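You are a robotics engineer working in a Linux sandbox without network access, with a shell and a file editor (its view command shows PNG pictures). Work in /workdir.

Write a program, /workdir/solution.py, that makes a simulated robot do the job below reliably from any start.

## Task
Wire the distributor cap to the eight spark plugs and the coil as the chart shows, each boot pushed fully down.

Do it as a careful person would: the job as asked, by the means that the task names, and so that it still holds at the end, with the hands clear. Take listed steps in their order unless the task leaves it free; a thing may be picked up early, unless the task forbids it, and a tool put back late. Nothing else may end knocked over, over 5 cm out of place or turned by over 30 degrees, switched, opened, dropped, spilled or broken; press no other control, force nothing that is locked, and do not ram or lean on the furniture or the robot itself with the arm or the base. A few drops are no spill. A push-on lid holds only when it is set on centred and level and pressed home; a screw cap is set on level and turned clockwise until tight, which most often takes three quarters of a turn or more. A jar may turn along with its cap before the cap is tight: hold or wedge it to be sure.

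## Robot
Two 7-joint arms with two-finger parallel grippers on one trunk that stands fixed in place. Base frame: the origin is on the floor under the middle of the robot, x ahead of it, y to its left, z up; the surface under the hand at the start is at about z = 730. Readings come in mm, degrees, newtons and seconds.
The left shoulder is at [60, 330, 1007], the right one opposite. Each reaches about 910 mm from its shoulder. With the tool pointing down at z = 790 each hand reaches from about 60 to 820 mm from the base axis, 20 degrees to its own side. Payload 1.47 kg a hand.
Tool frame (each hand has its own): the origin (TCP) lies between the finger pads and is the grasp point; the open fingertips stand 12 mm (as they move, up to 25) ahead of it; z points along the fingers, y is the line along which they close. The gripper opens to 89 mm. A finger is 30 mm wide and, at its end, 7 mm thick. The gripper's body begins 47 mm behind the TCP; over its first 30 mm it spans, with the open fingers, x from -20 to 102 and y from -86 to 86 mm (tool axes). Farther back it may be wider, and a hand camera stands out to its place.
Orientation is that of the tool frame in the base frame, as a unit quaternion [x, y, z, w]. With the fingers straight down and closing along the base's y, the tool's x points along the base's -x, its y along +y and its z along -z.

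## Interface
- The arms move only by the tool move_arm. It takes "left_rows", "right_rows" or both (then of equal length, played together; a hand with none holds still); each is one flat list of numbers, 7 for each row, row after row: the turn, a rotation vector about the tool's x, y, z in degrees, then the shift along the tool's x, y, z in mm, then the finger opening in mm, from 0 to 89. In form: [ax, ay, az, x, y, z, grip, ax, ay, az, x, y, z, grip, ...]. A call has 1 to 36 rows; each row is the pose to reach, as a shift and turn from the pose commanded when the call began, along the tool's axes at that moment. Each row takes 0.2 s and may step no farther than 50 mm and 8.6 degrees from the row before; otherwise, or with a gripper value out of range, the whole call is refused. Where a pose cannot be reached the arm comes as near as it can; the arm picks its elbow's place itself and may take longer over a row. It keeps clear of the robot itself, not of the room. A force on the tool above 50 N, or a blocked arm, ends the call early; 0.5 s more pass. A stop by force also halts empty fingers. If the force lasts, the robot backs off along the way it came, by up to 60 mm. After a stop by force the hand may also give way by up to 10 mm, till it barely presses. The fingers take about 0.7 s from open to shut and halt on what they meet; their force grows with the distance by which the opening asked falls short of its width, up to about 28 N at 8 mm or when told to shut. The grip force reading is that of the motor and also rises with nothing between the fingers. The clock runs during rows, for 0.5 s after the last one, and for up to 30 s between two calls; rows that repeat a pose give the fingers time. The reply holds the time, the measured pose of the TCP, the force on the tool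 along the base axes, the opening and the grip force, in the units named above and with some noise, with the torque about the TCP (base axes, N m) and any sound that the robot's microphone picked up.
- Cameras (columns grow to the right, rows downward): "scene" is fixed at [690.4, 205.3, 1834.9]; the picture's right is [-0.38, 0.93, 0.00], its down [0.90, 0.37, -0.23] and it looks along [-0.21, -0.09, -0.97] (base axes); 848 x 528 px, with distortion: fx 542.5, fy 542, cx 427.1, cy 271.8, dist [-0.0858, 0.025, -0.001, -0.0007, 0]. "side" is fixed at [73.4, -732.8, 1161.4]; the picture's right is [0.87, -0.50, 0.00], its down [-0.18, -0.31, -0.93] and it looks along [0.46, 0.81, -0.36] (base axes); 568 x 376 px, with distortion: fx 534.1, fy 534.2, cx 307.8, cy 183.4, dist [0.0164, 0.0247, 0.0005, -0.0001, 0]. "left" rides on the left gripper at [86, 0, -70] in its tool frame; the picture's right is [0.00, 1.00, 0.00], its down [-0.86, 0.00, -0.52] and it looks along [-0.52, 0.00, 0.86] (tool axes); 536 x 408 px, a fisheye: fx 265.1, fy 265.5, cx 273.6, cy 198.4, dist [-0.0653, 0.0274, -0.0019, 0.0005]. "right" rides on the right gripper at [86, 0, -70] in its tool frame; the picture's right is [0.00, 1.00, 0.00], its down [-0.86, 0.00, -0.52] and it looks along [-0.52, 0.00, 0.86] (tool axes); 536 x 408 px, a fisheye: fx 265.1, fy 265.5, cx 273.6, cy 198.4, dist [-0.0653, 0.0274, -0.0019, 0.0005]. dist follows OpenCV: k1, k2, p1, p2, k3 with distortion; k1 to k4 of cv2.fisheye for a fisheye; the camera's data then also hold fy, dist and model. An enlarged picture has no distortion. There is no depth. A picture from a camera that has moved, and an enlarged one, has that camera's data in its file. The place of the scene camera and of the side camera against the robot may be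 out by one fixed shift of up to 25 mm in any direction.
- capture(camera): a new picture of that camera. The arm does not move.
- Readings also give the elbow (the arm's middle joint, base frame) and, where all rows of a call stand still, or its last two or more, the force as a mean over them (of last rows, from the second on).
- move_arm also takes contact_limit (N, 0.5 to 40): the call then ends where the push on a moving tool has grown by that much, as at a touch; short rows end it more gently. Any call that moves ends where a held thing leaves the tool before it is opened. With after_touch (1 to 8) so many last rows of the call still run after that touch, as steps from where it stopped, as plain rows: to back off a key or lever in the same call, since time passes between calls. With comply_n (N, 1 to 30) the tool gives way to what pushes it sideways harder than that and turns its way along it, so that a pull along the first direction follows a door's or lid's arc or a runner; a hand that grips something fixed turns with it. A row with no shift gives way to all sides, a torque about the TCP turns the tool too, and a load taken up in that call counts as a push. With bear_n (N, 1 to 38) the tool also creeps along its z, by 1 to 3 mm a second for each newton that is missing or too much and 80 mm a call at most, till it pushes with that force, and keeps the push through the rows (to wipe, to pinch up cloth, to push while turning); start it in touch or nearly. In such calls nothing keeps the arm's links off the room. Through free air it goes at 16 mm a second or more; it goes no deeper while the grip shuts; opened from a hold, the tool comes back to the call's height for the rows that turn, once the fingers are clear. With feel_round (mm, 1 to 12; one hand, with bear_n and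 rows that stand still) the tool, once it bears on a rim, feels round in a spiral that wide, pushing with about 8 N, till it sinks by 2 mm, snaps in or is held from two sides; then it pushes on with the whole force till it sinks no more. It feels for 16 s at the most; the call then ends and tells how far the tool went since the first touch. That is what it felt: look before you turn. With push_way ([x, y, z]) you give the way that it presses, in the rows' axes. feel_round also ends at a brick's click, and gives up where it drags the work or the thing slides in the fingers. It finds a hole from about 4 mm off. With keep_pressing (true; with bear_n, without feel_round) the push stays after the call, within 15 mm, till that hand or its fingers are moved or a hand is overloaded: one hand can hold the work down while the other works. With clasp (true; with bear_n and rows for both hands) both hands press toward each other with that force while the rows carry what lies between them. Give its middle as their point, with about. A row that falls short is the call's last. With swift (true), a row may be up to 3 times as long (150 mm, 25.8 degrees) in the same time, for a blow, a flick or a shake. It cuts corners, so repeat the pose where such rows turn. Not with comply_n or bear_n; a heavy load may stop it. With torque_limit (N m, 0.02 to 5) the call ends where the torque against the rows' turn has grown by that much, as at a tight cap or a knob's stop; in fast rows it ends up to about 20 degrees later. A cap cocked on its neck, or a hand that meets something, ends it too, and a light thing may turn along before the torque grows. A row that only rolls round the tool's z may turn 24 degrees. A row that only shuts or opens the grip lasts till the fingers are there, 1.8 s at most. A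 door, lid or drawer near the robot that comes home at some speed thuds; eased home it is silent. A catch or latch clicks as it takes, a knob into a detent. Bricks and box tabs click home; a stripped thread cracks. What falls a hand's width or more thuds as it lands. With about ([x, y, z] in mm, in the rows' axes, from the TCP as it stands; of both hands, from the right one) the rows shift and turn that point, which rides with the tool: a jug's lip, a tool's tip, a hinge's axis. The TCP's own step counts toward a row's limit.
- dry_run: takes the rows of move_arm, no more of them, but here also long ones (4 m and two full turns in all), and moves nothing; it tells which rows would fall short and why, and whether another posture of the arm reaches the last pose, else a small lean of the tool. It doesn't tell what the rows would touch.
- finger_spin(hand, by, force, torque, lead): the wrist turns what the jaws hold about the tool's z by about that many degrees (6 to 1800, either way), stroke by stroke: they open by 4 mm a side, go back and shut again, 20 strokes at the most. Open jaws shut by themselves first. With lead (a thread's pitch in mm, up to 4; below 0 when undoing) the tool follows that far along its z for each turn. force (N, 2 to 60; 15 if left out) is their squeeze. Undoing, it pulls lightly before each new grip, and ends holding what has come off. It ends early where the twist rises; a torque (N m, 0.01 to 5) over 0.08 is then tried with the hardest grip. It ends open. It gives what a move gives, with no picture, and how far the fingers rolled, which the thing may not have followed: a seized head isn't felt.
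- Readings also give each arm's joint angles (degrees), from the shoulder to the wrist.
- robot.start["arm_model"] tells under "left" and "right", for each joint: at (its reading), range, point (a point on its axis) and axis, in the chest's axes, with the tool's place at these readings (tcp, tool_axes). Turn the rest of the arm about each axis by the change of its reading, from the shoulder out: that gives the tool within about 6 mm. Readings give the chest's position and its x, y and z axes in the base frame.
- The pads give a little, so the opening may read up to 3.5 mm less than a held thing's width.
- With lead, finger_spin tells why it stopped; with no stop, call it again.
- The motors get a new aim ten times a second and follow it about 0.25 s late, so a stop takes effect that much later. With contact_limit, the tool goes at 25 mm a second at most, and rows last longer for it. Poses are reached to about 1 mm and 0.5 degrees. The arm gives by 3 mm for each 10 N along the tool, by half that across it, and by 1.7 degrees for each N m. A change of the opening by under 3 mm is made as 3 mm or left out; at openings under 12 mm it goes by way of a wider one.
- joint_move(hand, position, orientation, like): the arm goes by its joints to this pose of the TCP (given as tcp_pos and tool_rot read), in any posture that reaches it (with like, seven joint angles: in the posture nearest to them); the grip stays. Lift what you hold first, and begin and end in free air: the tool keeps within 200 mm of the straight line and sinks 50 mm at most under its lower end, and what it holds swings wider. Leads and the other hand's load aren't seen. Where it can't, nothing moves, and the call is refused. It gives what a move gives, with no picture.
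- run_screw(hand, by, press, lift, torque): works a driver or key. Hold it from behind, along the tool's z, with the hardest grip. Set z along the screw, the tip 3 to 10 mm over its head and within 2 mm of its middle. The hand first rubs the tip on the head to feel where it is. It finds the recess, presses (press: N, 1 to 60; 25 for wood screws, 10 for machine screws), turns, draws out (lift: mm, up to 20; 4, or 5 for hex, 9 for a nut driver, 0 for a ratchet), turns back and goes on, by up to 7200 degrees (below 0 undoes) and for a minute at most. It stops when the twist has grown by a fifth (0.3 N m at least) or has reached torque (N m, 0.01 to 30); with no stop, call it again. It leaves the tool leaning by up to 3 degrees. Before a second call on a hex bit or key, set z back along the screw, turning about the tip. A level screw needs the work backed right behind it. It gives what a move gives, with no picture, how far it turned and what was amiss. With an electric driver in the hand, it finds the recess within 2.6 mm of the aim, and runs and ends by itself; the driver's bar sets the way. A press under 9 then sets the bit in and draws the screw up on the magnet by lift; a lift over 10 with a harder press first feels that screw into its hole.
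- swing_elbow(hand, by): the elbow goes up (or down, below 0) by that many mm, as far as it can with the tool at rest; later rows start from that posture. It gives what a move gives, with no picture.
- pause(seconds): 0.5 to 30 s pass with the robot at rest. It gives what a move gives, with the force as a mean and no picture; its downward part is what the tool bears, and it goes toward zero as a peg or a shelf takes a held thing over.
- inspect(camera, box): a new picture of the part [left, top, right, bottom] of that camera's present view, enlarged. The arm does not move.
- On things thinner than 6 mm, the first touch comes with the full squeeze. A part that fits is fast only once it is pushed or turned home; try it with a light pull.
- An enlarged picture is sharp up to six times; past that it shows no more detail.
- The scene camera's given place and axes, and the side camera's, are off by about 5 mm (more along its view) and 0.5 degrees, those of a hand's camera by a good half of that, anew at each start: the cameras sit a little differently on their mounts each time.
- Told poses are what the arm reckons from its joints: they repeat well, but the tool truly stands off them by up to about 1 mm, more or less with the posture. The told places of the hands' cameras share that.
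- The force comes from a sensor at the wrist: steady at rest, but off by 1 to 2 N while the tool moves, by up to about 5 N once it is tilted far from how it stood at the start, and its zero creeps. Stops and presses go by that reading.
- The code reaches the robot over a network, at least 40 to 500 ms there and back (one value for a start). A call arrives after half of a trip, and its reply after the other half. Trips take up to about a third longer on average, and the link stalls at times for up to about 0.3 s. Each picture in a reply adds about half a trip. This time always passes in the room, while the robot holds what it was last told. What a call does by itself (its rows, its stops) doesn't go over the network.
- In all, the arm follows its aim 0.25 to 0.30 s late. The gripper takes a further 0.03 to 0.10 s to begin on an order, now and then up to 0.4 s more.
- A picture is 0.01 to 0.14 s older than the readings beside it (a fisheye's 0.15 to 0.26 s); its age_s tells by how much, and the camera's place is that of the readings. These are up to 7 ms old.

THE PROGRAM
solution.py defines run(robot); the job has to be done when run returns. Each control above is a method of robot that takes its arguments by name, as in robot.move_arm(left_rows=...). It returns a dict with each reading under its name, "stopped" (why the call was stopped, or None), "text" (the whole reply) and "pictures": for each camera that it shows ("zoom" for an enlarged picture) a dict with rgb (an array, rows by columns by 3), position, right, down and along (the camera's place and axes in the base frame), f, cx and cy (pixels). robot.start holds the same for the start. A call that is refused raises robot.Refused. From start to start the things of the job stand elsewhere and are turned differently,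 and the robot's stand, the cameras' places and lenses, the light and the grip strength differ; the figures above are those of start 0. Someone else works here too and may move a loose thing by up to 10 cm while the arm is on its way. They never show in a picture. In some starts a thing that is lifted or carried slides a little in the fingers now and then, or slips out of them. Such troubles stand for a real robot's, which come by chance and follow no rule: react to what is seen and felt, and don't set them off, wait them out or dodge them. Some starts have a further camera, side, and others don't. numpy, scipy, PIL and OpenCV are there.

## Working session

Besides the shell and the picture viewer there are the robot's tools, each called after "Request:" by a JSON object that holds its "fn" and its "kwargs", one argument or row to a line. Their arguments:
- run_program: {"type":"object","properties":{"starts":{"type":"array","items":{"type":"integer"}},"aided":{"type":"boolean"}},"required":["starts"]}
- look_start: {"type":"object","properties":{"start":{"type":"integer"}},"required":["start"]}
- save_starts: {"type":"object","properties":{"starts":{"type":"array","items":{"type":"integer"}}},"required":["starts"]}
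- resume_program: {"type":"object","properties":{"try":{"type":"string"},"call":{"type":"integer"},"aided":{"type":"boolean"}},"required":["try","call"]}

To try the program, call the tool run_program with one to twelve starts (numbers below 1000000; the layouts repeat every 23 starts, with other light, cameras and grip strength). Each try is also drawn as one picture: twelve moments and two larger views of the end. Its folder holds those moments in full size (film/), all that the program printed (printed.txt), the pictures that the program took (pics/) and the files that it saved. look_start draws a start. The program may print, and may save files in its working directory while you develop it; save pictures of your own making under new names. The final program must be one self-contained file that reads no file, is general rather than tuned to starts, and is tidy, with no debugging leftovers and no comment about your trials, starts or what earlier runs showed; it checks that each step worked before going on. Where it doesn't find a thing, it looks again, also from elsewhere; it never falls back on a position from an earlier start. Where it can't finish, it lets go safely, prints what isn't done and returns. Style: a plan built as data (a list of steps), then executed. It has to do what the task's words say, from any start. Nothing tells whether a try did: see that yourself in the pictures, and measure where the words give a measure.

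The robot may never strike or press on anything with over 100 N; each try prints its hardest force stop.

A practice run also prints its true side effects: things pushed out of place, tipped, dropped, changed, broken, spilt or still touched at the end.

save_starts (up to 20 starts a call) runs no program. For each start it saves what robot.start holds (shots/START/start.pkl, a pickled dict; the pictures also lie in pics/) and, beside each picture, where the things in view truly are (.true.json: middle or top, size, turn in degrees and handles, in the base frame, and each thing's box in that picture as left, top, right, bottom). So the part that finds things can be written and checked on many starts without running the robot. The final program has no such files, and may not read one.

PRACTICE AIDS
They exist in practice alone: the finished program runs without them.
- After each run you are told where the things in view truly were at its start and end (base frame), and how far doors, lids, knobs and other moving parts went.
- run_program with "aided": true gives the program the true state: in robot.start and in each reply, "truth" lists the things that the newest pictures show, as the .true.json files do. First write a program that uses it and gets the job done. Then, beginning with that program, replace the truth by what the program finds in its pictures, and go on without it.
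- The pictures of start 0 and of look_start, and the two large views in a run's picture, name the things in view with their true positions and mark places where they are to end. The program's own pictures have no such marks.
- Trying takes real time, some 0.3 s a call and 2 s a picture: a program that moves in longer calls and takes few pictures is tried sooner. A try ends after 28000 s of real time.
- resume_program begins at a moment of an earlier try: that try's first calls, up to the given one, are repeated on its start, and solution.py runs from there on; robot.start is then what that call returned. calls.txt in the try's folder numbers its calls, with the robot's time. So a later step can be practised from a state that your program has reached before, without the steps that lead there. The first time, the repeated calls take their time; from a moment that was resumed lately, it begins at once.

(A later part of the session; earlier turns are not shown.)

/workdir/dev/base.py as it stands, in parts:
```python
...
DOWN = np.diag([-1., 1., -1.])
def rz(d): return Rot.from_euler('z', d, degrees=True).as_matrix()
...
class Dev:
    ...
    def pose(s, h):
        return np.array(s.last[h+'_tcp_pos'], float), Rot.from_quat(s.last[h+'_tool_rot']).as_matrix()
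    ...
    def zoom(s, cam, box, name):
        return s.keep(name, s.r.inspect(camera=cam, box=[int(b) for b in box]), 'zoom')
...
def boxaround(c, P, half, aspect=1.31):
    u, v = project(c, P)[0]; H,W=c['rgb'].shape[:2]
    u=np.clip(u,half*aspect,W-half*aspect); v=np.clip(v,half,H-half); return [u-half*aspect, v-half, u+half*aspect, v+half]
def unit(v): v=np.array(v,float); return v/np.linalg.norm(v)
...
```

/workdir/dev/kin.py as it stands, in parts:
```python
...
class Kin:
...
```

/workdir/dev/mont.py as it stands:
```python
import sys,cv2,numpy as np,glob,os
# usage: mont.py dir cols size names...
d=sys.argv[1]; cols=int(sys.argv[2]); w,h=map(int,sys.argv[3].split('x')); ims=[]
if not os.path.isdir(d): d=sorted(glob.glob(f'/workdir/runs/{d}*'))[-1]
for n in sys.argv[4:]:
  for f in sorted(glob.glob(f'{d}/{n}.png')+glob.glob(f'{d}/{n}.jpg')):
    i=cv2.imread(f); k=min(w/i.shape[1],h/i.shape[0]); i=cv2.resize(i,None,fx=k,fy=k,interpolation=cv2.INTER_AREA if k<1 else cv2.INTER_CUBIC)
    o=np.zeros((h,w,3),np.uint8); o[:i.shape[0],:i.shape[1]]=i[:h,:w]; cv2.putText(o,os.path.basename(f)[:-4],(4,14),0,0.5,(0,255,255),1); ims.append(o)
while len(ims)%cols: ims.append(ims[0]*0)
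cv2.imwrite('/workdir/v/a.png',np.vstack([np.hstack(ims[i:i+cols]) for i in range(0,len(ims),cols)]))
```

Request:
{"fn": "run_program", "kwargs": {
  "starts": [2,5,10,19]
}}

```text
start 2: the program ran to its end; ended at 118 s after 71 calls; force stops 0; side effects: none; picture: runs/008_start2/film.png
truly, at the start (base frame, mm): red plug lead middle [564.0, 188.0, 770.0]; long grey boot middle [422.0, 166.0, 784.0], turned -104.0 degrees; short black boot middle [663.0, 286.0, 743.0], turned -36.0 degrees; red plug lead middle [613.0, -273.0, 746.0]; long grey boot middle [466.0, -220.0, 739.0], turned 68.0 degrees; short black boot middle [759.0, -279.0, 743.0], turned 84.0 degrees; red plug lead middle [473.0, 160.0, 785.0]; long grey boot middle [328.0, 184.0, 752.0], turned -122.0 degrees; short black boot middle [613.0, 157.0, 750.0], turned -74.0 degrees; red plug lead middle [540.0, -229.0, 735.0]; long grey boot middle [386.0, -256.0, 739.0], turned -88.0 degrees; short black boot middle [676.0, -168.0, 741.0], turned -58.0 degrees; red plug lead middle [461.0, 283.0, 735.0]; long grey boot middle [307.0, 242.0, 739.0], turned -75.0 degrees; short black boot middle [606.0, 322.0, 741.0], turned -75.0 degrees; red plug lead middle [507.0, -306.0, 736.0]
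truly, at the end (base frame, mm): red plug lead middle [564.0, 188.0, 770.0]; long grey boot middle [422.0, 166.0, 784.0], turned -104.0 degrees; short black boot middle [663.0, 286.0, 743.0], turned -36.0 degrees; red plug lead middle [613.0, -273.0, 746.0]; long grey boot middle [466.0, -220.0, 739.0], turned 68.0 degrees; short black boot middle [759.0, -279.0, 743.0], turned 84.0 degrees; red plug lead middle [473.0, 160.0, 785.0]; long grey boot middle [328.0, 184.0, 752.0], turned -122.0 degrees; short black boot middle [613.0, 157.0, 750.0], turned -74.0 degrees; red plug lead middle [540.0, -229.0, 735.0]; long grey boot middle [386.0, -256.0, 739.0], turned -88.0 degrees; short black boot middle [676.0, -168.0, 741.0], turned -58.0 degrees; red plug lead middle [461.0, 283.0, 735.0]; long grey boot middle [307.0, 242.0, 739.0], turned -75.0 degrees; short black boot middle [606.0, 322.0, 741.0], turned -75.0 degrees; red plug lead middle [507.0, -306.0, 736.0]
0.16 t 53.5 F [-0.4, 0.7, -0.6] w 88.7 0.0 None real 2.3 []
go left [ 430  330 1100] -> [ 429.7  330.4 1100.8] rot err 0.23 t 56.6 F [0.2, -0.3, -0.1] w 88.7 0.1 None real 2.8 []
go left [378.54 296.   961.72] -> [378.4 296.5 960.6] rot err 0.36 t 60.4 F [0.5, -0.8, -0.2] w 88.7 0.1 None real 4.0 []
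go left [458.9  296.   880.23] -> [459.3 295.1 880.6] rot err 0.41 t 63.0 F [0.5, -0.8, 0.2] w 88.7 0.1 None real 2.2 []
go left [ 380  430 1100] -> [ 377.5  430.9 1100. ] rot err 0.60 t 66.0 F [0.4, -0.5, 0.0] w 88.7 0.1 None real 2.3 []
go right [ 443.52   16.   1081.72] -> [ 444.2   16.4 1082.5] rot err 0.12 t 68.7 F [0.1, 0.3, 0.0] w 88.7 0.1 None real 2.5 []
go right [ 443.52   16.   1021.72] -> [ 442.6   16.7 1021.1] rot err 0.10 t 70.1 F [0.0, 0.2, -0.1] w 88.7 0.1 None real 1.8 []
[-5.7, -11.2, 52.5, 124.3, -20.3, 42.9, 60.5]
   settled [-1.12  0.5  -0.62]
go right [492.96  16.   918.81] -> [493.   16.  918.2] rot err 0.26 t 74.9 F [0.3, -0.1, 0.0] w 88.7 0.1 None real 2.4 []
[-3.9, 27.0, 50.6, 100.3, -23.2, 63.9, 54.0]
   settled [ 0.14 -0.2  -0.31]
go right [ 481.   -111.14  923.42] -> [ 482.  -111.8  923.2] rot err 0.18 t 81.3 F [0.5, 0.4, 0.4] w 88.7 0.1 None real 4.3 []
[-78.1, 83.6, 84.8, 138.1, -24.5, 31.7, -72.6]
   settled [ 0.9  -0.36 -0.32]
go right [481.   116.12 998.3 ] -> [479.3 116.9 998.7] rot err 0.35 t 87.5 F [-0.4, 0.8, 0.1] w 88.7 0.1 None real 5.8 []
[23.9, 47.2, 52.4, 55.1, -39.6, 100.4, -26.1]
   settled [-0.7   0.08  0.3 ]
go right [389.84  49.18 928.06] -> [390.5  48.3 927.7] rot err 0.48 t 93.4 F [0.1, 0.1, -0.1] w 88.7 0.1 None real 3.1 []
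[-11.1, 20.0, 76.8, 119.2, -54.2, 65.6, -67.7]
   settled [ 0.66 -0.58 -0.26]
go right [516.28   3.16 911.72] -> [515.6   3.1 911.1] rot err 0.40 t 99.1 F [0.0, -0.2, 0.2] w 88.7 0.0 None real 2.8 []
[-11.2, 60.1, 69.0, 71.2, -25.3, 92.6, -109.8]
   settled [-0.88  0.24 -0.32]
go right [ 515.4    3.4 1061.4] -> [ 517.     4.3 1060.9] rot err 0.44 t 103.7 F [0.0, -0.1, 0.2] w 88.7 0.0 None real 2.2 []
go right [ 430 -330 1100] -> [ 429.  -330.8 1100.7] rot err 0.51 t 107.0 F [-0.5, 0.2, 0.6] w 88.7 0.0 None real 3.0 []
go right [ 378.54 -264.    961.72] -> [ 378.2 -263.9  962. ] rot err 0.19 t 111.5 F [-0.1, 0.3, -0.1] w 88.7 0.1 None real 4.4 []
go right [ 458.9  -264.    880.23] -> [ 458.3 -263.5  879.8] rot err 0.50 t 114.2 F [-0.4, 0.3, 0.0] w 88.7 0.0 None real 2.4 []
go right [ 380 -430 1100] -> [ 377.9 -429.5 1100.5] rot err 0.58 t 117.5 F [-0.1, 0.1, -0.1] w 88.7 0.0 None real 2.9 []

start 5: the program ran to its end; ended at 111 s after 71 calls; force stops 0; side effects: none; picture: runs/008_start5/film.png
truly, at the start (base frame, mm): red plug lead middle [540.0, 365.0, 735.0]; long grey boot middle [383.0, 343.0, 739.0], turned -82.0 degrees; short black boot middle [689.0, 385.0, 741.0], turned -82.0 degrees; red plug lead middle [593.0, -33.0, 735.0]; long grey boot middle [435.0, -21.0, 739.0], turned -94.0 degrees; short black boot middle [743.0, -45.0, 741.0], turned -94.0 degrees; red plug lead middle [482.0, 416.0, 735.0]; long grey boot middle [324.0, 408.0, 739.0], turned -87.0 degrees; short black boot middle [633.0, 424.0, 741.0], turned -87.0 degrees; red plug lead middle [612.0, -111.0, 735.0]; long grey boot middle [455.0, -89.0, 739.0], turned -96.0 degrees; short black boot middle [758.0, -146.0, 741.0], turned -108.0 degrees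; red plug lead middle [568.0, 510.0, 735.0]; long grey boot middle [410.0, 493.0, 739.0], turned -84.0 degrees; short black boot middle [717.0, 527.0, 741.0], turned -84.0 degrees; red plug lead middle [567.0, -138.0, 735.0]
truly, at the end (base frame, mm): red plug lead middle [540.0, 365.0, 735.0]; long grey boot middle [383.0, 343.0, 739.0], turned -82.0 degrees; short black boot middle [689.0, 385.0, 741.0], turned -82.0 degrees; red plug lead middle [593.0, -33.0, 735.0]; long grey boot middle [435.0, -21.0, 739.0], turned -94.0 degrees; short black boot middle [743.0, -45.0, 741.0], turned -94.0 degrees; red plug lead middle [482.0, 416.0, 735.0]; long grey boot middle [324.0, 408.0, 739.0], turned -87.0 degrees; short black boot middle [633.0, 424.0, 741.0], turned -87.0 degrees; red plug lead middle [612.0, -111.0, 735.0]; long grey boot middle [455.0, -89.0, 739.0], turned -96.0 degrees; short black boot middle [758.0, -146.0, 741.0], turned -108.0 degrees; red plug lead middle [568.0, 510.0, 735.0]; long grey boot middle [410.0, 493.0, 739.0], turned -84.0 degrees; short black boot middle [717.0, 527.0, 741.0], turned -84.0 degrees; red plug lead middle [567.0, -138.0, 735.0]
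061.8] rot err 0.23 t 49.7 F [0.0, 1.3, 1.2] w 88.8 0.1 None real 1.8 []
go left [ 430  330 1100] -> [ 430.8  330.3 1099.6] rot err 0.27 t 52.8 F [0.4, -0.4, 0.2] w 88.8 0.0 None real 2.7 []
go left [394.54 448.   961.72] -> [393.9 447.6 961.3] rot err 0.22 t 56.5 F [0.1, -2.0, -1.2] w 88.8 0.0 None real 3.8 []
go left [474.9  448.   880.23] -> [476.4 447.7 880.7] rot err 0.20 t 58.8 F [0.4, -0.7, 0.3] w 88.8 0.0 None real 2.2 []
go left [ 380  430 1100] -> [ 378.7  430.2 1100.1] rot err 0.75 t 61.6 F [-0.3, -0.3, 0.0] w 88.8 0.0 None real 2.3 []
go right [ 459.52  168.   1081.72] -> [ 458.3  168.4 1084.1] rot err 0.31 t 65.0 F [0.5, 0.0, 0.3] w 88.8 0.1 None real 2.7 []
go right [ 459.52  168.   1021.72] -> [ 459.2  167.  1021. ] rot err 0.12 t 66.2 F [0.8, -0.3, 0.2] w 88.8 0.1 None real 1.6 []
[18.1, 28.4, 53.8, 88.7, -55.5, 69.2, 84.9]
   settled [-0.52 -0.9  -0.72]
go right [508.96 168.   918.81] -> [510.6 168.3 919. ] rot err 0.43 t 71.2 F [0.2, -0.2, 0.5] w 88.8 0.0 None real 2.5 []
[22.9, 54.5, 51.0, 57.9, -40.1, 82.6, 64.4]
   settled [1.54 0.3  0.09]
go right [497.    40.86 923.42] -> [496.6  41.5 922.8] rot err 0.13 t 77.9 F [1.3, 0.0, 0.4] w 88.8 0.1 None real 4.5 []
[-50.4, 95.8, 84.2, 125.1, -61.0, 23.7, -39.9]
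   settled [-0.4   0.54 -0.52]
go right [497.   268.12 998.3 ] -> [499.3 221.4 984.4] rot err 16.00 t 83.8 F [0.3, -0.4, 0.0] w 88.8 0.0 None real 4.1 []
[35.4, 64.1, 64.6, 29.6, -53.2, 95.5, -27.1]
   settled [  2.   -46.52 -14.  ]
go right [405.84 201.18 928.06] -> [403.8 202.2 928.1] rot err 0.27 t 89.8 F [0.4, -0.2, -0.1] w 88.8 0.1 None real 3.7 []
[26.0, 51.3, 66.4, 79.1, -72.3, 90.5, -65.2]
   settled [-2.14  1.12  0.24]
go right [532.28 155.16 911.72] -> [509.6 162.  914.4] rot err 9.84 t 94.8 F [0.0, -0.4, 0.9] w 88.8 0.1 None real 2.8 []
[29.3, 71.8, 62.6, 24.2, -37.6, 102.5, -105.8]
   settled [-22.68   6.74   2.38]
go right [ 509.6  161.9 1064.1] -> [508.2 160.4 932.2] rot err 0.59 t 98.1 F [0.1, 0.0, 0.8] w 88.8 0.1 None real 1.6 []
go right [ 430 -330 1100] -> [ 430.3 -330.6 1097.6] rot err 0.16 t 101.9 F [-0.2, -0.1, 0.4] w 88.8 0.0 None real 3.4 []
go right [ 394.54 -112.    961.72] -> [ 395.1 -111.3  961.8] rot err 0.41 t 105.7 F [0.5, -0.1, -0.1] w 88.8 0.1 None real 3.6 []
go right [ 474.9  -112.    880.23] -> [ 475.4 -112.2  880.5] rot err 0.28 t 108.0 F [0.0, 0.2, 0.6] w 88.8 0.0 None real 1.8 []
go right [ 380 -430 1100] -> [ 380.4 -431.3 1098.6] rot err 0.23 t 111.2 F [0.3, -0.1, 0.1] w 88.8 0.1 None real 2.4 []

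start 10: the program crashed; ended at 67 s after 65 calls; force stops 0; side effects: none; picture: runs/008_start10/film.png
truly, at the start (base frame, mm): red plug lead middle [548.0, 98.0, 735.0]; long grey boot middle [393.0, 133.0, 739.0], turned -103.0 degrees; short black boot middle [695.0, 65.0, 741.0], turned -103.0 degrees; red plug lead middle [459.0, -299.0, 735.0]; long grey boot middle [304.0, -267.0, 739.0], turned -102.0 degrees; short black boot middle [606.0, -331.0, 741.0], turned -102.0 degrees; red plug lead middle [622.0, 170.0, 735.0]; long grey boot middle [466.0, 141.0, 739.0], turned -81.0 degrees; short black boot middle [770.0, 197.0, 741.0], turned -81.0 degrees; red plug lead middle [420.0, -366.0, 735.0]; long grey boot middle [266.0, -329.0, 739.0], turned -104.0 degrees; short black boot middle [566.0, -401.0, 741.0], turned -104.0 degrees; red plug lead middle [510.0, 169.0, 738.0]; long grey boot middle [353.0, 192.0, 739.0], turned -97.0 degrees; short black boot middle [656.0, 131.0, 741.0], turned -103.0 degrees; red plug lead middle [469.0, -410.0, 735.0]
truly, at the end (base frame, mm): red plug lead middle [548.0, 98.0, 735.0]; long grey boot middle [393.0, 133.0, 739.0], turned -103.0 degrees; short black boot middle [695.0, 65.0, 741.0], turned -103.0 degrees; red plug lead middle [459.0, -299.0, 735.0]; long grey boot middle [304.0, -267.0, 739.0], turned -102.0 degrees; short black boot middle [606.0, -331.0, 741.0], turned -102.0 degrees; red plug lead middle [622.0, 170.0, 735.0]; long grey boot middle [466.0, 141.0, 739.0], turned -81.0 degrees; short black boot middle [770.0, 197.0, 741.0], turned -81.0 degrees; red plug lead middle [420.0, -366.0, 735.0]; long grey boot middle [266.0, -329.0, 739.0], turned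 -104.0 degrees; short black boot middle [566.0, -401.0, 741.0], turned -104.0 degrees; red plug lead middle [510.0, 169.0, 738.0]; long grey boot middle [353.0, 192.0, 739.0], turned -97.0 degrees; short black boot middle [656.0, 131.0, 741.0], turned -103.0 degrees; red plug lead middle [469.0, -410.0, 735.0]
  430 1100] -> [ 488.9  -45.6 1066.6] rot err 154.12 t 44.6 F [-0.2, 0.3, -0.2] w 88.8 0.1 None real 1.1 []
go right [ 417.52  -88.   1081.72] -> [ 417.9  -89.1 1082. ] rot err 1.30 t 46.8 F [0.5, -5.6, 1.4] w 88.8 0.0 None real 2.1 []
go right [ 417.52  -88.   1021.72] -> [ 417.   -88.  1020.9] rot err 1.32 t 48.0 F [-0.3, 0.1, 0.0] w 88.8 0.1 None real 1.2 []
[2.5, -31.3, 35.7, 142.2, -1.8, 39.4, 38.1]
   settled [-0.42 -0.4  -0.72]
go right [466.96 -88.   918.81] -> [444.5 -81.6 970.8] rot err 18.67 t 50.6 F [-26.5, -0.9, 19.4] w 88.8 0.1 None real 1.5 []
[-0.4, -15.3, 35.5, 134.8, -2.3, 42.4, 35.8]
   settled [-22.36   6.3   51.99]
go right [ 455.   -215.14  923.42] -> [ 451.6 -222.2  910.2] rot err 7.16 t 55.3 F [-0.8, 0.1, 0.1] w 88.8 0.0 None real 3.4 []
[19.3, 13.1, -37.0, 132.7, 67.7, 90.0, -140.4]
   settled [ -3.5   -6.66 -13.22]
go right [455.    12.12 998.3 ] -> [455.6 -75.8 966.5] rot err 29.40 t 58.9 F [-4.0, -19.7, -3.3] w 88.8 0.0 None real 2.8 []
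[37.8, -5.2, -11.8, 125.9, 20.8, 53.1, -72.7]
   settled [  0.7  -87.82 -31.5 ]
go right [363.84 -54.82 928.06] -> [455.7 -75.7 966.9] rot err 85.62 t 61.0 F [-4.2, -19.9, -3.9] w 88.8 0.1 None real 1.1 []
[37.8, -5.2, -11.8, 125.9, 20.9, 53.0, -72.7]
   settled [ 91.86 -20.88  38.84]
go right [ 490.28 -100.84  911.72] -> [467.3 -80.2 949.8] rot err 45.86 t 63.8 F [-4.7, -9.9, 0.0] w 88.8 0.1 None real 2.3 []
[34.5, 5.0, -13.2, 115.5, 26.1, 65.9, -105.0]
   settled [-22.98  20.64  37.98]
go right [ 467.3  -80.2 1099.7] -> [ 447.1  -94.8 1039.4] rot err 12.61 t 66.9 F [0.2, -6.6, 0.8] w 88.8 0.0 stopped in row 4 (right hand): the arm was blocked (hand on the other arm); the commanded pose is now the measured one real 2.6 []
Traceback (most recent call last):
  File "solution.py", line 134, in run
    d.go(h,p+[0,0,150],R); d.go(h,[430,330*S[h],1100],tool(h,90,0));
    ~~~~^^^^^^^^^^^^^^^^^
  File "solution.py", line 29, in go
    if s.last['stopped'] and 'as much as was asked' not in s.last['stopped']: raise RuntimeError(s.last['stopped'])
                                                                              ^^^^^^^^^^^^^^^^^^^^^^^^^^^^^^^^^^^^^
RuntimeError: stopped in row 4 (right hand): the arm was blocked (hand on the other arm); the commanded pose is now the measured one

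start 19: the program ran to its end; ended at 92 s after 71 calls; force stops 0; side effects: none; picture: runs/008_start19/film.png
truly, at the start (base frame, mm): red plug lead middle [509.0, 249.0, 735.0]; long grey boot middle [356.0, 209.0, 739.0], turned -75.0 degrees; short black boot middle [655.0, 287.0, 741.0], turned -75.0 degrees; red plug lead middle [641.0, -140.0, 735.0]; long grey boot middle [483.0, -159.0, 739.0], turned -83.0 degrees; short black boot middle [790.0, -121.0, 741.0], turned -83.0 degrees; red plug lead middle [470.0, 303.0, 735.0]; long grey boot middle [320.0, 250.0, 739.0], turned -71.0 degrees; short black boot middle [612.0, 352.0, 741.0], turned -71.0 degrees; red plug lead middle [598.0, -192.0, 735.0]; long grey boot middle [445.0, -235.0, 739.0], turned -74.0 degrees; short black boot middle [742.0, -151.0, 741.0], turned -74.0 degrees; red plug lead middle [548.0, 386.0, 735.0]; long grey boot middle [400.0, 330.0, 739.0], turned -63.0 degrees; short black boot middle [695.0, 415.0, 741.0], turned -83.0 degrees; red plug lead middle [742.0, -261.0, 735.0]
truly, at the end (base frame, mm): red plug lead middle [509.0, 249.0, 735.0]; long grey boot middle [356.0, 209.0, 739.0], turned -75.0 degrees; short black boot middle [655.0, 287.0, 741.0], turned -75.0 degrees; red plug lead middle [641.0, -140.0, 735.0]; long grey boot middle [483.0, -159.0, 739.0], turned -83.0 degrees; short black boot middle [790.0, -121.0, 741.0], turned -83.0 degrees; red plug lead middle [470.0, 303.0, 735.0]; long grey boot middle [320.0, 250.0, 739.0], turned -71.0 degrees; short black boot middle [612.0, 352.0, 741.0], turned -71.0 degrees; red plug lead middle [598.0, -192.0, 735.0]; long grey boot middle [445.0, -235.0, 739.0], turned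 -74.0 degrees; short black boot middle [742.0, -151.0, 741.0], turned -74.0 degrees; red plug lead middle [548.0, 386.0, 735.0]; long grey boot middle [400.0, 330.0, 739.0], turned -63.0 degrees; short black boot middle [695.0, 415.0, 741.0], turned -83.0 degrees; red plug lead middle [742.0, -261.0, 735.0]
.9] rot err 0.16 t 40.6 F [-0.4, -0.3, -0.4] w 88.9 0.0 None real 1.3 []
go left [ 430  330 1100] -> [ 429.3  329.5 1100.4] rot err 0.30 t 43.6 F [0.0, -0.1, 0.0] w 88.9 0.1 None real 2.4 []
go left [440.54 320.   961.72] -> [440.7 321.1 961.4] rot err 0.24 t 47.0 F [0.2, 0.1, 0.3] w 88.9 0.1 None real 3.4 []
go left [520.9  320.   880.23] -> [522.1 319.8 879.7] rot err 0.28 t 48.8 F [0.4, -0.4, 0.1] w 88.9 0.1 None real 1.8 []
go left [ 380  430 1100] -> [ 378.4  429.7 1100.2] rot err 0.28 t 51.1 F [-0.2, -0.2, 0.0] w 88.9 0.1 None real 1.9 []
go right [ 505.52   40.   1081.72] -> [ 505.4   39.5 1080.5] rot err 0.19 t 54.5 F [-0.3, -1.3, -0.5] w 88.9 0.0 None real 2.9 []
go right [ 505.52   40.   1021.72] -> [ 504.6   39.9 1022. ] rot err 0.55 t 55.5 F [-0.4, -1.2, -0.3] w 88.9 0.1 None real 1.7 []
[0.7, 6.5, 47.4, 110.9, -37.6, 48.2, 68.3]
   settled [-1.02 -0.3   0.18]
go right [554.96  40.   918.81] -> [555.6  40.7 919.5] rot err 0.26 t 59.2 F [0.0, -0.2, -0.2] w 88.9 0.0 None real 2.2 []
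[6.4, 39.0, 43.5, 80.2, -27.1, 71.7, 52.0]
   settled [0.64 0.7  0.59]
go right [543.   -87.14 923.42] -> [543.1 -87.8 923.6] rot err 0.57 t 64.2 F [1.0, -4.1, 1.9] w 88.9 0.1 None real 3.5 []
[-66.7, 92.2, 86.2, 124.1, -35.7, 36.0, -64.7]
   settled [-0.4  -0.66 -0.12]
go right [543.   140.12 998.3 ] -> [540.5 126.9 993.3] rot err 4.65 t 68.6 F [-0.1, 0.4, -0.5] w 88.9 0.0 None real 2.7 []
[35.1, 61.9, 52.4, 23.4, -49.0, 106.8, -37.1]
   settled [ -1.2  -14.22  -5.4 ]
go right [451.84  73.18 928.06] -> [452.1  72.7 928. ] rot err 0.26 t 72.8 F [-0.1, -0.4, -0.5] w 88.9 0.0 None real 3.2 []
[-3.6, 35.5, 72.3, 105.9, -65.3, 74.7, -69.2]
   settled [ 0.06 -0.38 -0.46]
go right [578.28  27.16 911.72] -> [575.9  27.5 912.8] rot err 1.56 t 76.6 F [1.3, -0.4, 0.7] w 88.9 0.0 None real 2.8 []
[15.5, 73.8, 66.8, 21.7, -36.6, 112.1, -117.7]
   settled [-3.58  1.44  0.58]
go right [ 574.7   28.6 1062.3] -> [573.7  27.9 923.1] rot err 0.28 t 79.2 F [0.9, 0.1, 0.6] w 88.9 0.1 None real 1.6 []
go right [ 430 -330 1100] -> [ 430.  -330.7 1098.3] rot err 0.30 t 82.5 F [0.2, 0.1, -0.1] w 88.9 0.1 None real 4.0 []
go right [ 440.54 -240.    961.72] -> [ 440.3 -239.5  961.8] rot err 0.23 t 85.9 F [-0.2, -1.7, -0.3] w 88.9 0.1 None real 3.5 []
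go right [ 520.9  -240.    880.23] -> [ 520.5 -240.   880. ] rot err 0.43 t 88.4 F [0.3, 0.1, 0.0] w 88.9 0.1 None real 2.7 []
go right [ 380 -430 1100] -> [ 379.7 -429.6 1098.9] rot err 0.26 t 91.7 F [0.0, -0.1, -0.2] w 88.9 0.1 None real 3.0 []
```

```bash
cd /workdir; ls -d runs/*; ls -l --time-style=full-iso runs/*/scene.png runs/*/right_near2.png| awk '{print $7,$9}'
```

```text
runs/003_start0
runs/004_start0
runs/005_start0
runs/006_start0
runs/007_start0
runs/008_start10
runs/008_start19
runs/008_start2
runs/008_start5
11:47:48.875149512 runs/003_start0/scene.png
12:14:33.791217205 runs/008_start10/scene.png
12:16:23.551221834 runs/008_start19/right_near2.png
12:14:34.583217238 runs/008_start19/scene.png
12:16:45.739222770 runs/008_start2/right_near2.png
12:14:35.951217296 runs/008_start2/scene.png
12:16:37.811222436 runs/008_start5/right_near2.png
12:14:33.835217207 runs/008_start5/scene.png
```

```bash
cd /workdir; python3 dev/mont.py 008_start2 4 480x400 left_sv left_svz right_svz find left_near left_near2 right_near right_near2 left_c0 left_c1 left_c2 left_c4
```

```text
(no output)
```

View /workdir/v/a.png

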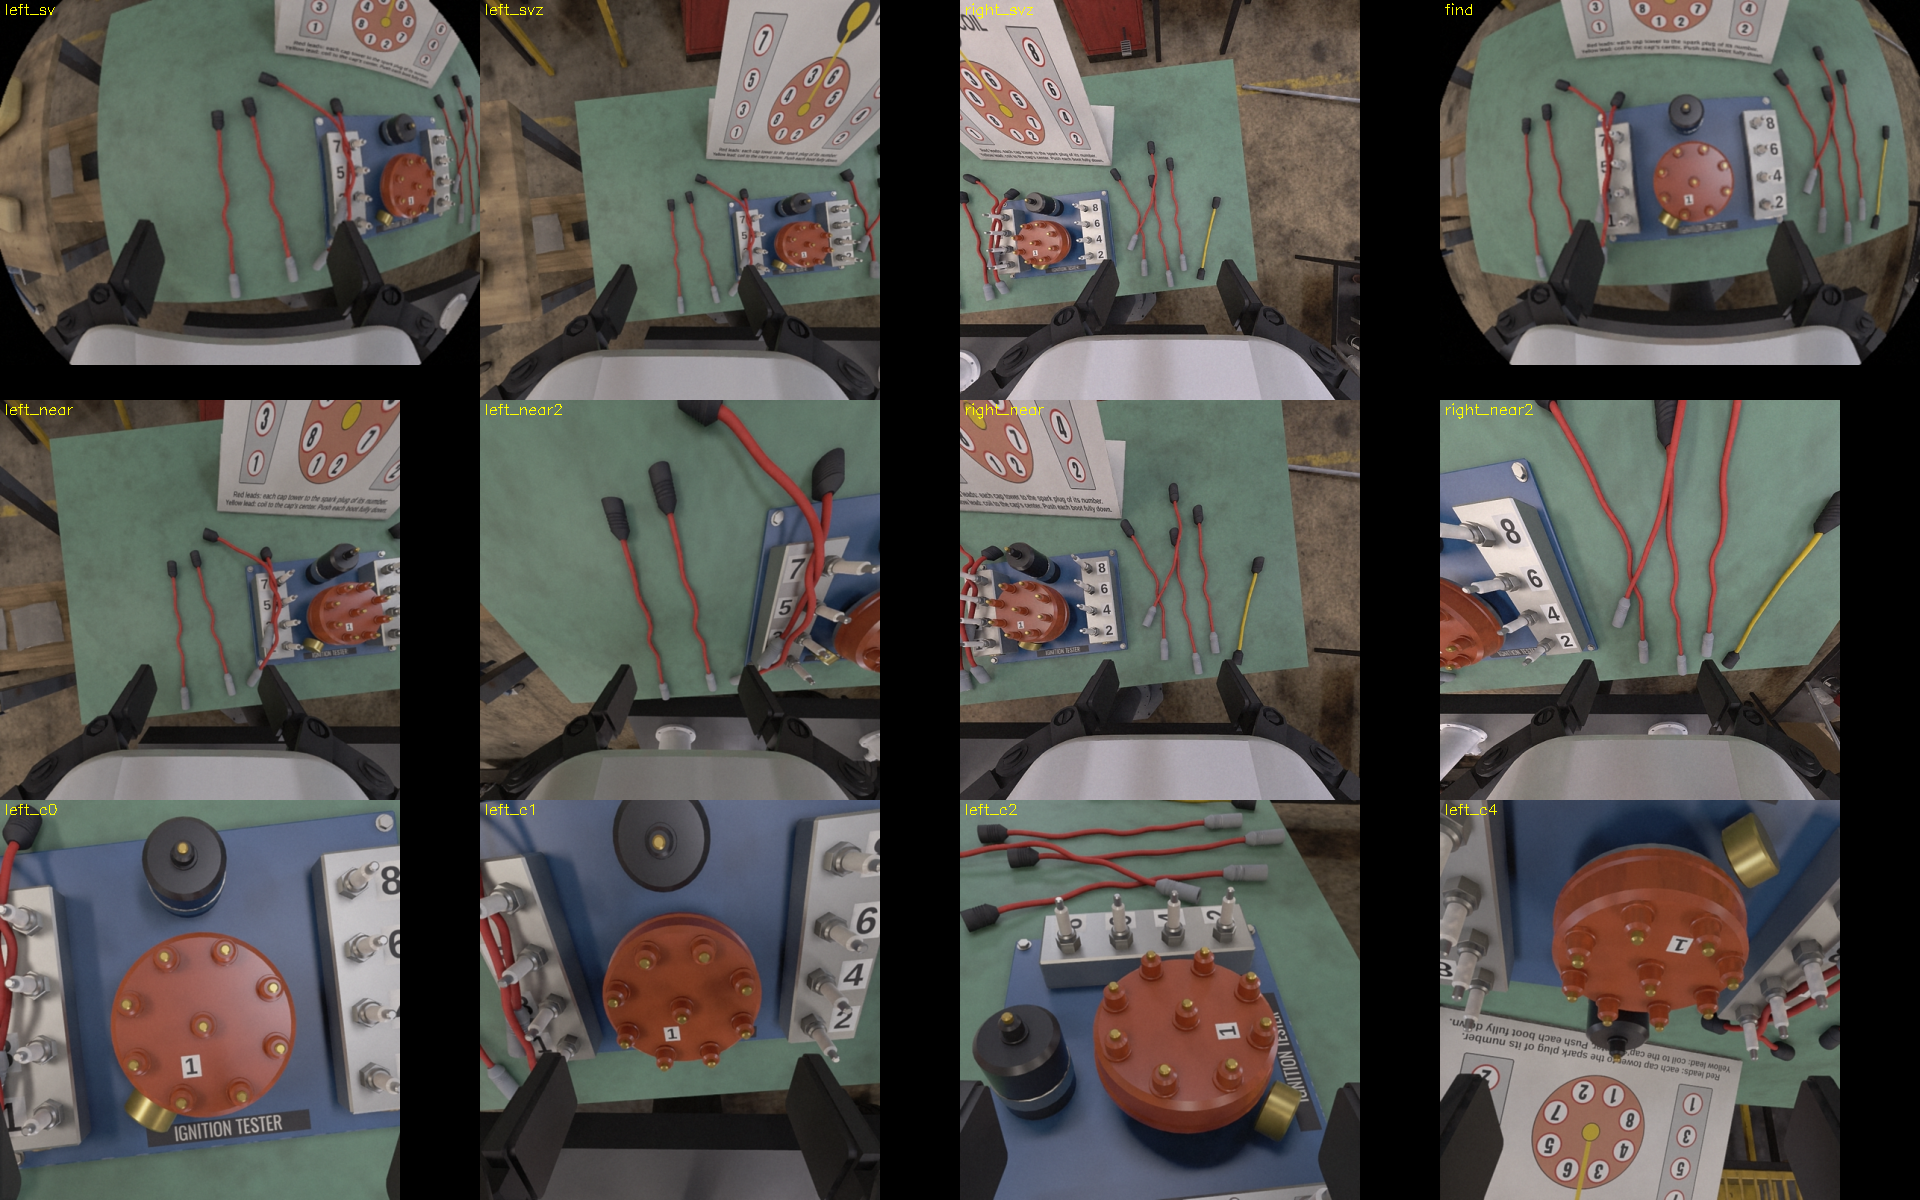

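```bash
cd /workdir; cat > dev/e6.py <<'EOF'
def run(robot):
    d = Dev(robot); K = Kin(robot.start,'right')
    aim = {h:d.pose(h) for h in ('left','right')}
    def go(h,p,R,g=None,**kw):
        p0,R0=aim[h]; g=d.grip[h] if g is None else g; d.grip[h]=g
        dd=R0.T@(np.array(p,float)-p0); w=Rot.from_matrix(R0.T@R).as_rotvec(degrees=True)
        n=int(max(1,np.ceil(np.linalg.norm(dd)/40),np.ceil(np.linalg.norm(w)/7)))
        d.last=robot.move_arm(**{h+'_rows':[float(v) for i in range(1,n+1) for v in (*(w*i/n),*(dd*i/n),min(89,g))]},**kw)
        aim[h]=(np.array(p,float),R); q,Q=d.pose(h)
        print('go',np.array(p),'err',q-p,'rot %.2f'%np.degrees(Rot.from_matrix(Q.T@R).magnitude()),'n',n,'t',d.last['time'],'F',d.last[h+'_wrist_force'],d.last[h+'_gripper_width'],d.last['stopped'],d.last[h+'_joint angles'],[l for l in d.last['text'].split('\n') if 'heard' in l or 'short' in l])
    def rest(h,t=0.5):
        d.last=robot.pause(seconds=t); print('     rest',d.pose(h)[0]-aim[h][0], d.last[h+'_wrist_force'])
    h='right'; go('left',[400,400,1100],DOWN)
    cam=robot.start['pictures']['side']; P=np.array([420,-330,1030.]); v=unit(P-[0,0,-60]-cam['position']); az=np.degrees(np.arctan2(v[1],v[0]))
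    for k,(yaw,g) in enumerate([(az-90,16),(az-180,16),(az-180,32),(az-180,89)]):
        go(h,P,rz(yaw)@DOWN,g); rest(h); rest(h)
        d.zoom('side',boxaround(cam,P+[0,0,70],120),f'g{k}'); d.zoom('side',boxaround(cam,P+[0,0,20],55),f'gz{k}')
    for k in range(6):
        go(h,P+[10*k,50*(k%2),-30*k],rz(-130-10*k)@DOWN,10); rest(h)
    R=rz(180)@DOWN
    go(h,[480,-400,770],R); rest(h)
    for z in (760,757,755,753,751,749,747): go(h,[480,-400,z],R); rest(h)
    go(h,[480,-400,747],R,20); rest(h)
    go(h,[480,-400,780],R,20); rest(h)
EOF
cat dev/base.py dev/kin.py dev/e6.py > solution.py
```

```text
(no output)
```

Request:
{"fn": "run_program", "kwargs": {
  "starts": [0]
}}

```text
start 0: the program ran to its end; ended at 57 s after 53 calls; force stops 0; side effects: none; picture: runs/009_start0/film.png
truly, at the start (base frame, mm): red plug lead middle [536.0, 310.0, 735.0]; long grey boot middle [378.0, 302.0, 739.0], turned -87.0 degrees; short black boot middle [686.0, 318.0, 741.0], turned -87.0 degrees; red plug lead middle [448.0, -106.0, 735.0]; long grey boot middle [290.0, -101.0, 739.0], turned -92.0 degrees; short black boot middle [598.0, -111.0, 741.0], turned -92.0 degrees; red plug lead middle [569.0, 389.0, 737.0]; long grey boot middle [419.0, 340.0, 739.0], turned -75.0 degrees; short black boot middle [712.0, 436.0, 741.0], turned -69.0 degrees; red plug lead middle [451.0, -169.0, 735.0]; long grey boot middle [293.0, -158.0, 739.0], turned -94.0 degrees; short black boot middle [601.0, -179.0, 741.0], turned -94.0 degrees; red plug lead middle [472.0, 397.0, 735.0]; long grey boot middle [315.0, 416.0, 739.0], turned -92.0 degrees; short black boot middle [617.0, 361.0, 741.0], turned -109.0 degrees; red plug lead middle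 [517.0, -237.0, 735.0]
truly, at the end (base frame, mm): red plug lead middle [536.0, 310.0, 735.0]; long grey boot middle [378.0, 302.0, 739.0], turned -87.0 degrees; short black boot middle [686.0, 318.0, 741.0], turned -87.0 degrees; red plug lead middle [448.0, -106.0, 735.0]; long grey boot middle [290.0, -101.0, 739.0], turned -92.0 degrees; short black boot middle [598.0, -111.0, 741.0], turned -92.0 degrees; red plug lead middle [569.0, 389.0, 737.0]; long grey boot middle [419.0, 340.0, 739.0], turned -75.0 degrees; short black boot middle [712.0, 436.0, 741.0], turned -69.0 degrees; red plug lead middle [451.0, -169.0, 735.0]; long grey boot middle [293.0, -158.0, 739.0], turned -94.0 degrees; short black boot middle [601.0, -179.0, 741.0], turned -94.0 degrees; red plug lead middle [472.0, 397.0, 735.0]; long grey boot middle [315.0, 416.0, 739.0], turned -92.0 degrees; short black boot middle [617.0, 361.0, 741.0], turned -109.0 degrees; red plug lead middle [517.0, -237.0, 735.0]
1  0.2] rot 0.26 n 2 t 27.4 F [-0.3, 0.5, 0.2] 9.9 None [21.3, -18.2, -19.5, 133.8, -6.6, 63.9, -24.4] []
     rest [-0.5  0.1  0.3] [-0.1, 0.5, 0.0]
go [ 450. -280.  940.] err [0.2 0.3 0. ] rot 0.22 n 2 t 29.5 F [0.1, 0.2, 0.0] 9.9 None [22.8, -13.3, -14.7, 135.1, -4.0, 57.7, -9.2] []
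     rest [0.1 0.2 0. ] [-0.1, 0.1, 0.0]
go [ 460. -330.  910.] err [ 0.4 -0.4  0.1] rot 0.36 n 2 t 31.8 F [0.3, 0.4, 0.0] 9.9 None [18.7, -9.3, -18.2, 136.4, -3.7, 52.8, -7.2] []
     rest [-0.2  0.4  0.1] [0.1, 0.3, -0.2]
go [ 470. -280.  880.] err [0.1 0.1 0.2] rot 0.16 n 2 t 34.0 F [0.4, 0.5, 0.6] 9.9 None [21.0, -3.9, -13.9, 136.6, -1.3, 47.1, 8.0] []
     rest [-0.2 -0.1  0.2] [0.0, 0.5, 0.1]
go [ 480 -400  770] err [-0.6 -0.3 -0.3] rot 0.28 n 5 t 36.8 F [0.2, 0.7, 0.1] 9.9 None [10.0, 13.9, -18.7, 138.3, 9.6, 28.9, -16.7] []
     rest [-0.4 -0.8 -0.2] [0.1, 0.6, 0.1]
go [ 480 -400  760] err [-0.2 -0.5  0.1] rot 0.16 n 1 t 38.8 F [0.1, 0.5, -0.1] 9.9 None [9.6, 15.5, -18.1, 138.2, 10.7, 27.2, -17.5] []
     rest [-0.3 -0.6  0.2] [0.1, 0.5, -0.1]
go [ 480 -400  757] err [-0.3 -0.7 -0.2] rot 0.16 n 1 t 40.7 F [0.0, 0.3, 0.0] 9.9 None [9.4, 16.1, -17.8, 138.2, 11.1, 26.7, -17.8] []
     rest [-0.2 -0.6  0. ] [0.0, 0.4, -0.1]
go [ 480 -400  755] err [-0.2 -0.6  0. ] rot 0.16 n 1 t 42.7 F [0.3, 0.3, 0.2] 9.9 None [9.3, 16.4, -17.7, 138.2, 11.4, 26.5, -18.0] []
     rest [-0.2 -0.5  0. ] [0.3, 0.4, 0.4]
go [ 480 -400  753] err [-0.2 -0.6  1.9] rot 0.16 n 1 t 44.8 F [-1.4, 0.6, 4.8] 9.9 None [9.3, 16.5, -17.7, 138.1, 11.3, 26.5, -17.9] []
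     rest [-0.2 -0.6  1.9] [-1.4, 0.7, 5.0]
go [ 480 -400  751] err [-0.1 -0.6  3.9] rot 0.11 n 1 t 46.8 F [-3.6, 1.0, 9.8] 9.9 None [9.3, 16.5, -17.7, 138.0, 11.3, 26.7, -17.9] []
     rest [-0.1 -0.6  3.9] [-3.5, 1.1, 9.9]
go [ 480 -400  749] err [-0.1 -0.6  5.9] rot 0.11 n 1 t 48.8 F [-5.7, 1.3, 14.6] 9.9 None [9.2, 16.6, -17.7, 138.0, 11.3, 26.7, -17.9] []
     rest [-0.1 -0.6  5.9] [-5.7, 1.3, 14.8]
go [ 480 -400  747] err [-0.1 -0.6  7.8] rot 0.11 n 1 t 50.8 F [-7.6, 1.5, 19.4] 9.9 None [9.2, 16.6, -17.7, 137.9, 11.4, 26.7, -18.0] []
     rest [-0.1 -0.6  7.8] [-7.7, 1.5, 19.4]
go [ 480 -400  747] err [ 0.  -0.7  8.1] rot 0.16 n 1 t 53.6 F [-0.5, 0.6, 0.9] 20.1 None [9.2, 16.5, -17.7, 138.0, 11.2, 26.8, -17.8] []
     rest [ 0.  -0.7  8. ] [-0.4, 0.5, 0.8]
go [ 480 -400  780] err [-0.5  0.  -0.1] rot 0.11 n 1 t 55.6 F [0.0, 0.8, -0.1] 20.1 None [10.4, 12.3, -19.3, 138.1, 8.1, 30.6, -15.4] []
     rest [-0.1  0.1 -0.2] [0.2, 0.7, -0.2]
```

```bash
cd /workdir; cut -c1-150 runs/009*/printed.txt | head -24; python3 dev/mont.py 009 3 568x434 g0 g1 g3 gz0 gz1 gz2
```

```text
go [ 400  400 1100] err [-0.4  1.  -0.4] rot 0.36 n 6 t 1.8 F [0.1, -0.3, -0.2] 88.8 None [58.4, -43.8, -45.3, 117.2, -29.4, 95.8, -161.0] []
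go [ 420. -330. 1030.] err [ 0.2  1.  -0.2] rot 0.11 n 6 t 4.5 F [0.0, 0.3, 0.2] 15.9 None [42.4, -28.8, -34.3, 128.5, -16.2, 76.6, -123.9] []
     rest [ 0.3  1.  -0.1] [0.0, 0.4, 0.1]
     rest [ 0.3  1.  -0.1] [-0.1, 0.2, 0.1]
go [ 420. -330. 1030.] err [ 0.2 -0.3 -0.5] rot 0.16 n 13 t 11.2 F [0.2, 0.3, 0.1] 15.9 None [25.0, -24.8, -20.9, 128.9, -8.9, 74.7, -41.0] []
     rest [ 0.3 -0.3 -0.4] [0.3, 0.3, 0.2]
     rest [ 0.2 -0.3 -0.4] [0.2, 0.3, 0.2]
go [ 420. -330. 1030.] err [ 0.2 -0.3 -0.4] rot 0.11 n 1 t 15.0 F [0.1, 0.2, 0.1] 32.1 None [25.0, -24.8, -20.8, 128.9, -8.9, 74.7, -41.0] []
     rest [ 0.3 -0.3 -0.4] [0.1, 0.3, 0.2]
     rest [ 0.2 -0.3 -0.4] [0.1, 0.3, 0.1]
go [ 420. -330. 1030.] err [ 0.2 -0.3 -0.4] rot 0.11 n 1 t 19.0 F [0.1, 0.4, 0.2] 88.5 None [25.0, -24.8, -20.8, 128.9, -8.9, 74.7, -41.0] []
     rest [ 0.2 -0.3 -0.4] [0.2, 0.5, 0.2]
     rest [ 0.3 -0.3 -0.4] [0.2, 0.3, 0.1]
go [ 420. -330. 1030.] err [ 0.2 -0.3 -0.5] rot 0.13 n 1 t 23.0 F [0.2, 0.4, 0.3] 9.9 None [25.1, -24.8, -20.9, 128.9, -9.0, 74.7, -41.7] []
     rest [ 0.2 -0.3 -0.5] [0.0, 0.2, 0.2]
go [ 430. -280. 1000.] err [-0.5 -0.2  0.4] rot 0.37 n 2 t 25.2 F [0.3, 0.2, 0.6] 9.9 None [25.7, -20.6, -15.8, 131.1, -6.0, 69.1, -26.7] []
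     rest [-0.6 -0.4  0.4] [0.3, 0.1, 0.3]
go [ 440. -330.  970.] err [-0.6  0.1  0.2] rot 0.26 n 2 t 27.4 F [-0.3, 0.5, 0.2] 9.9 None [21.3, -18.2, -19.5, 133.8, -6.6, 63.9, -24.4] []
     rest [-0.5  0.1  0.3] [-0.1, 0.5, 0.0]
go [ 450. -280.  940.] err [0.2 0.3 0. ] rot 0.22 n 2 t 29.5 F [0.1, 0.2, 0.0] 9.9 None [22.8, -13.3, -14.7, 135.1, -4.0, 57.7, -9.2] []
     rest [0.1 0.2 0. ] [-0.1, 0.1, 0.0]
go [ 460. -330.  910.] err [ 0.4 -0.4  0.1] rot 0.36 n 2 t 31.8 F [0.3, 0.4, 0.0] 9.9 None [18.7, -9.3, -18.2, 136.4, -3.7, 52.8, -7.2] []
     rest [-0.2  0.4  0.1] [0.1, 0.3, -0.2]
go [ 470. -280.  880.] err [0.1 0.1 0.2] rot 0.16 n 2 t 34.0 F [0.4, 0.5, 0.6] 9.9 None [21.0, -3.9, -13.9, 136.6, -1.3, 47.1, 8.0] []
```

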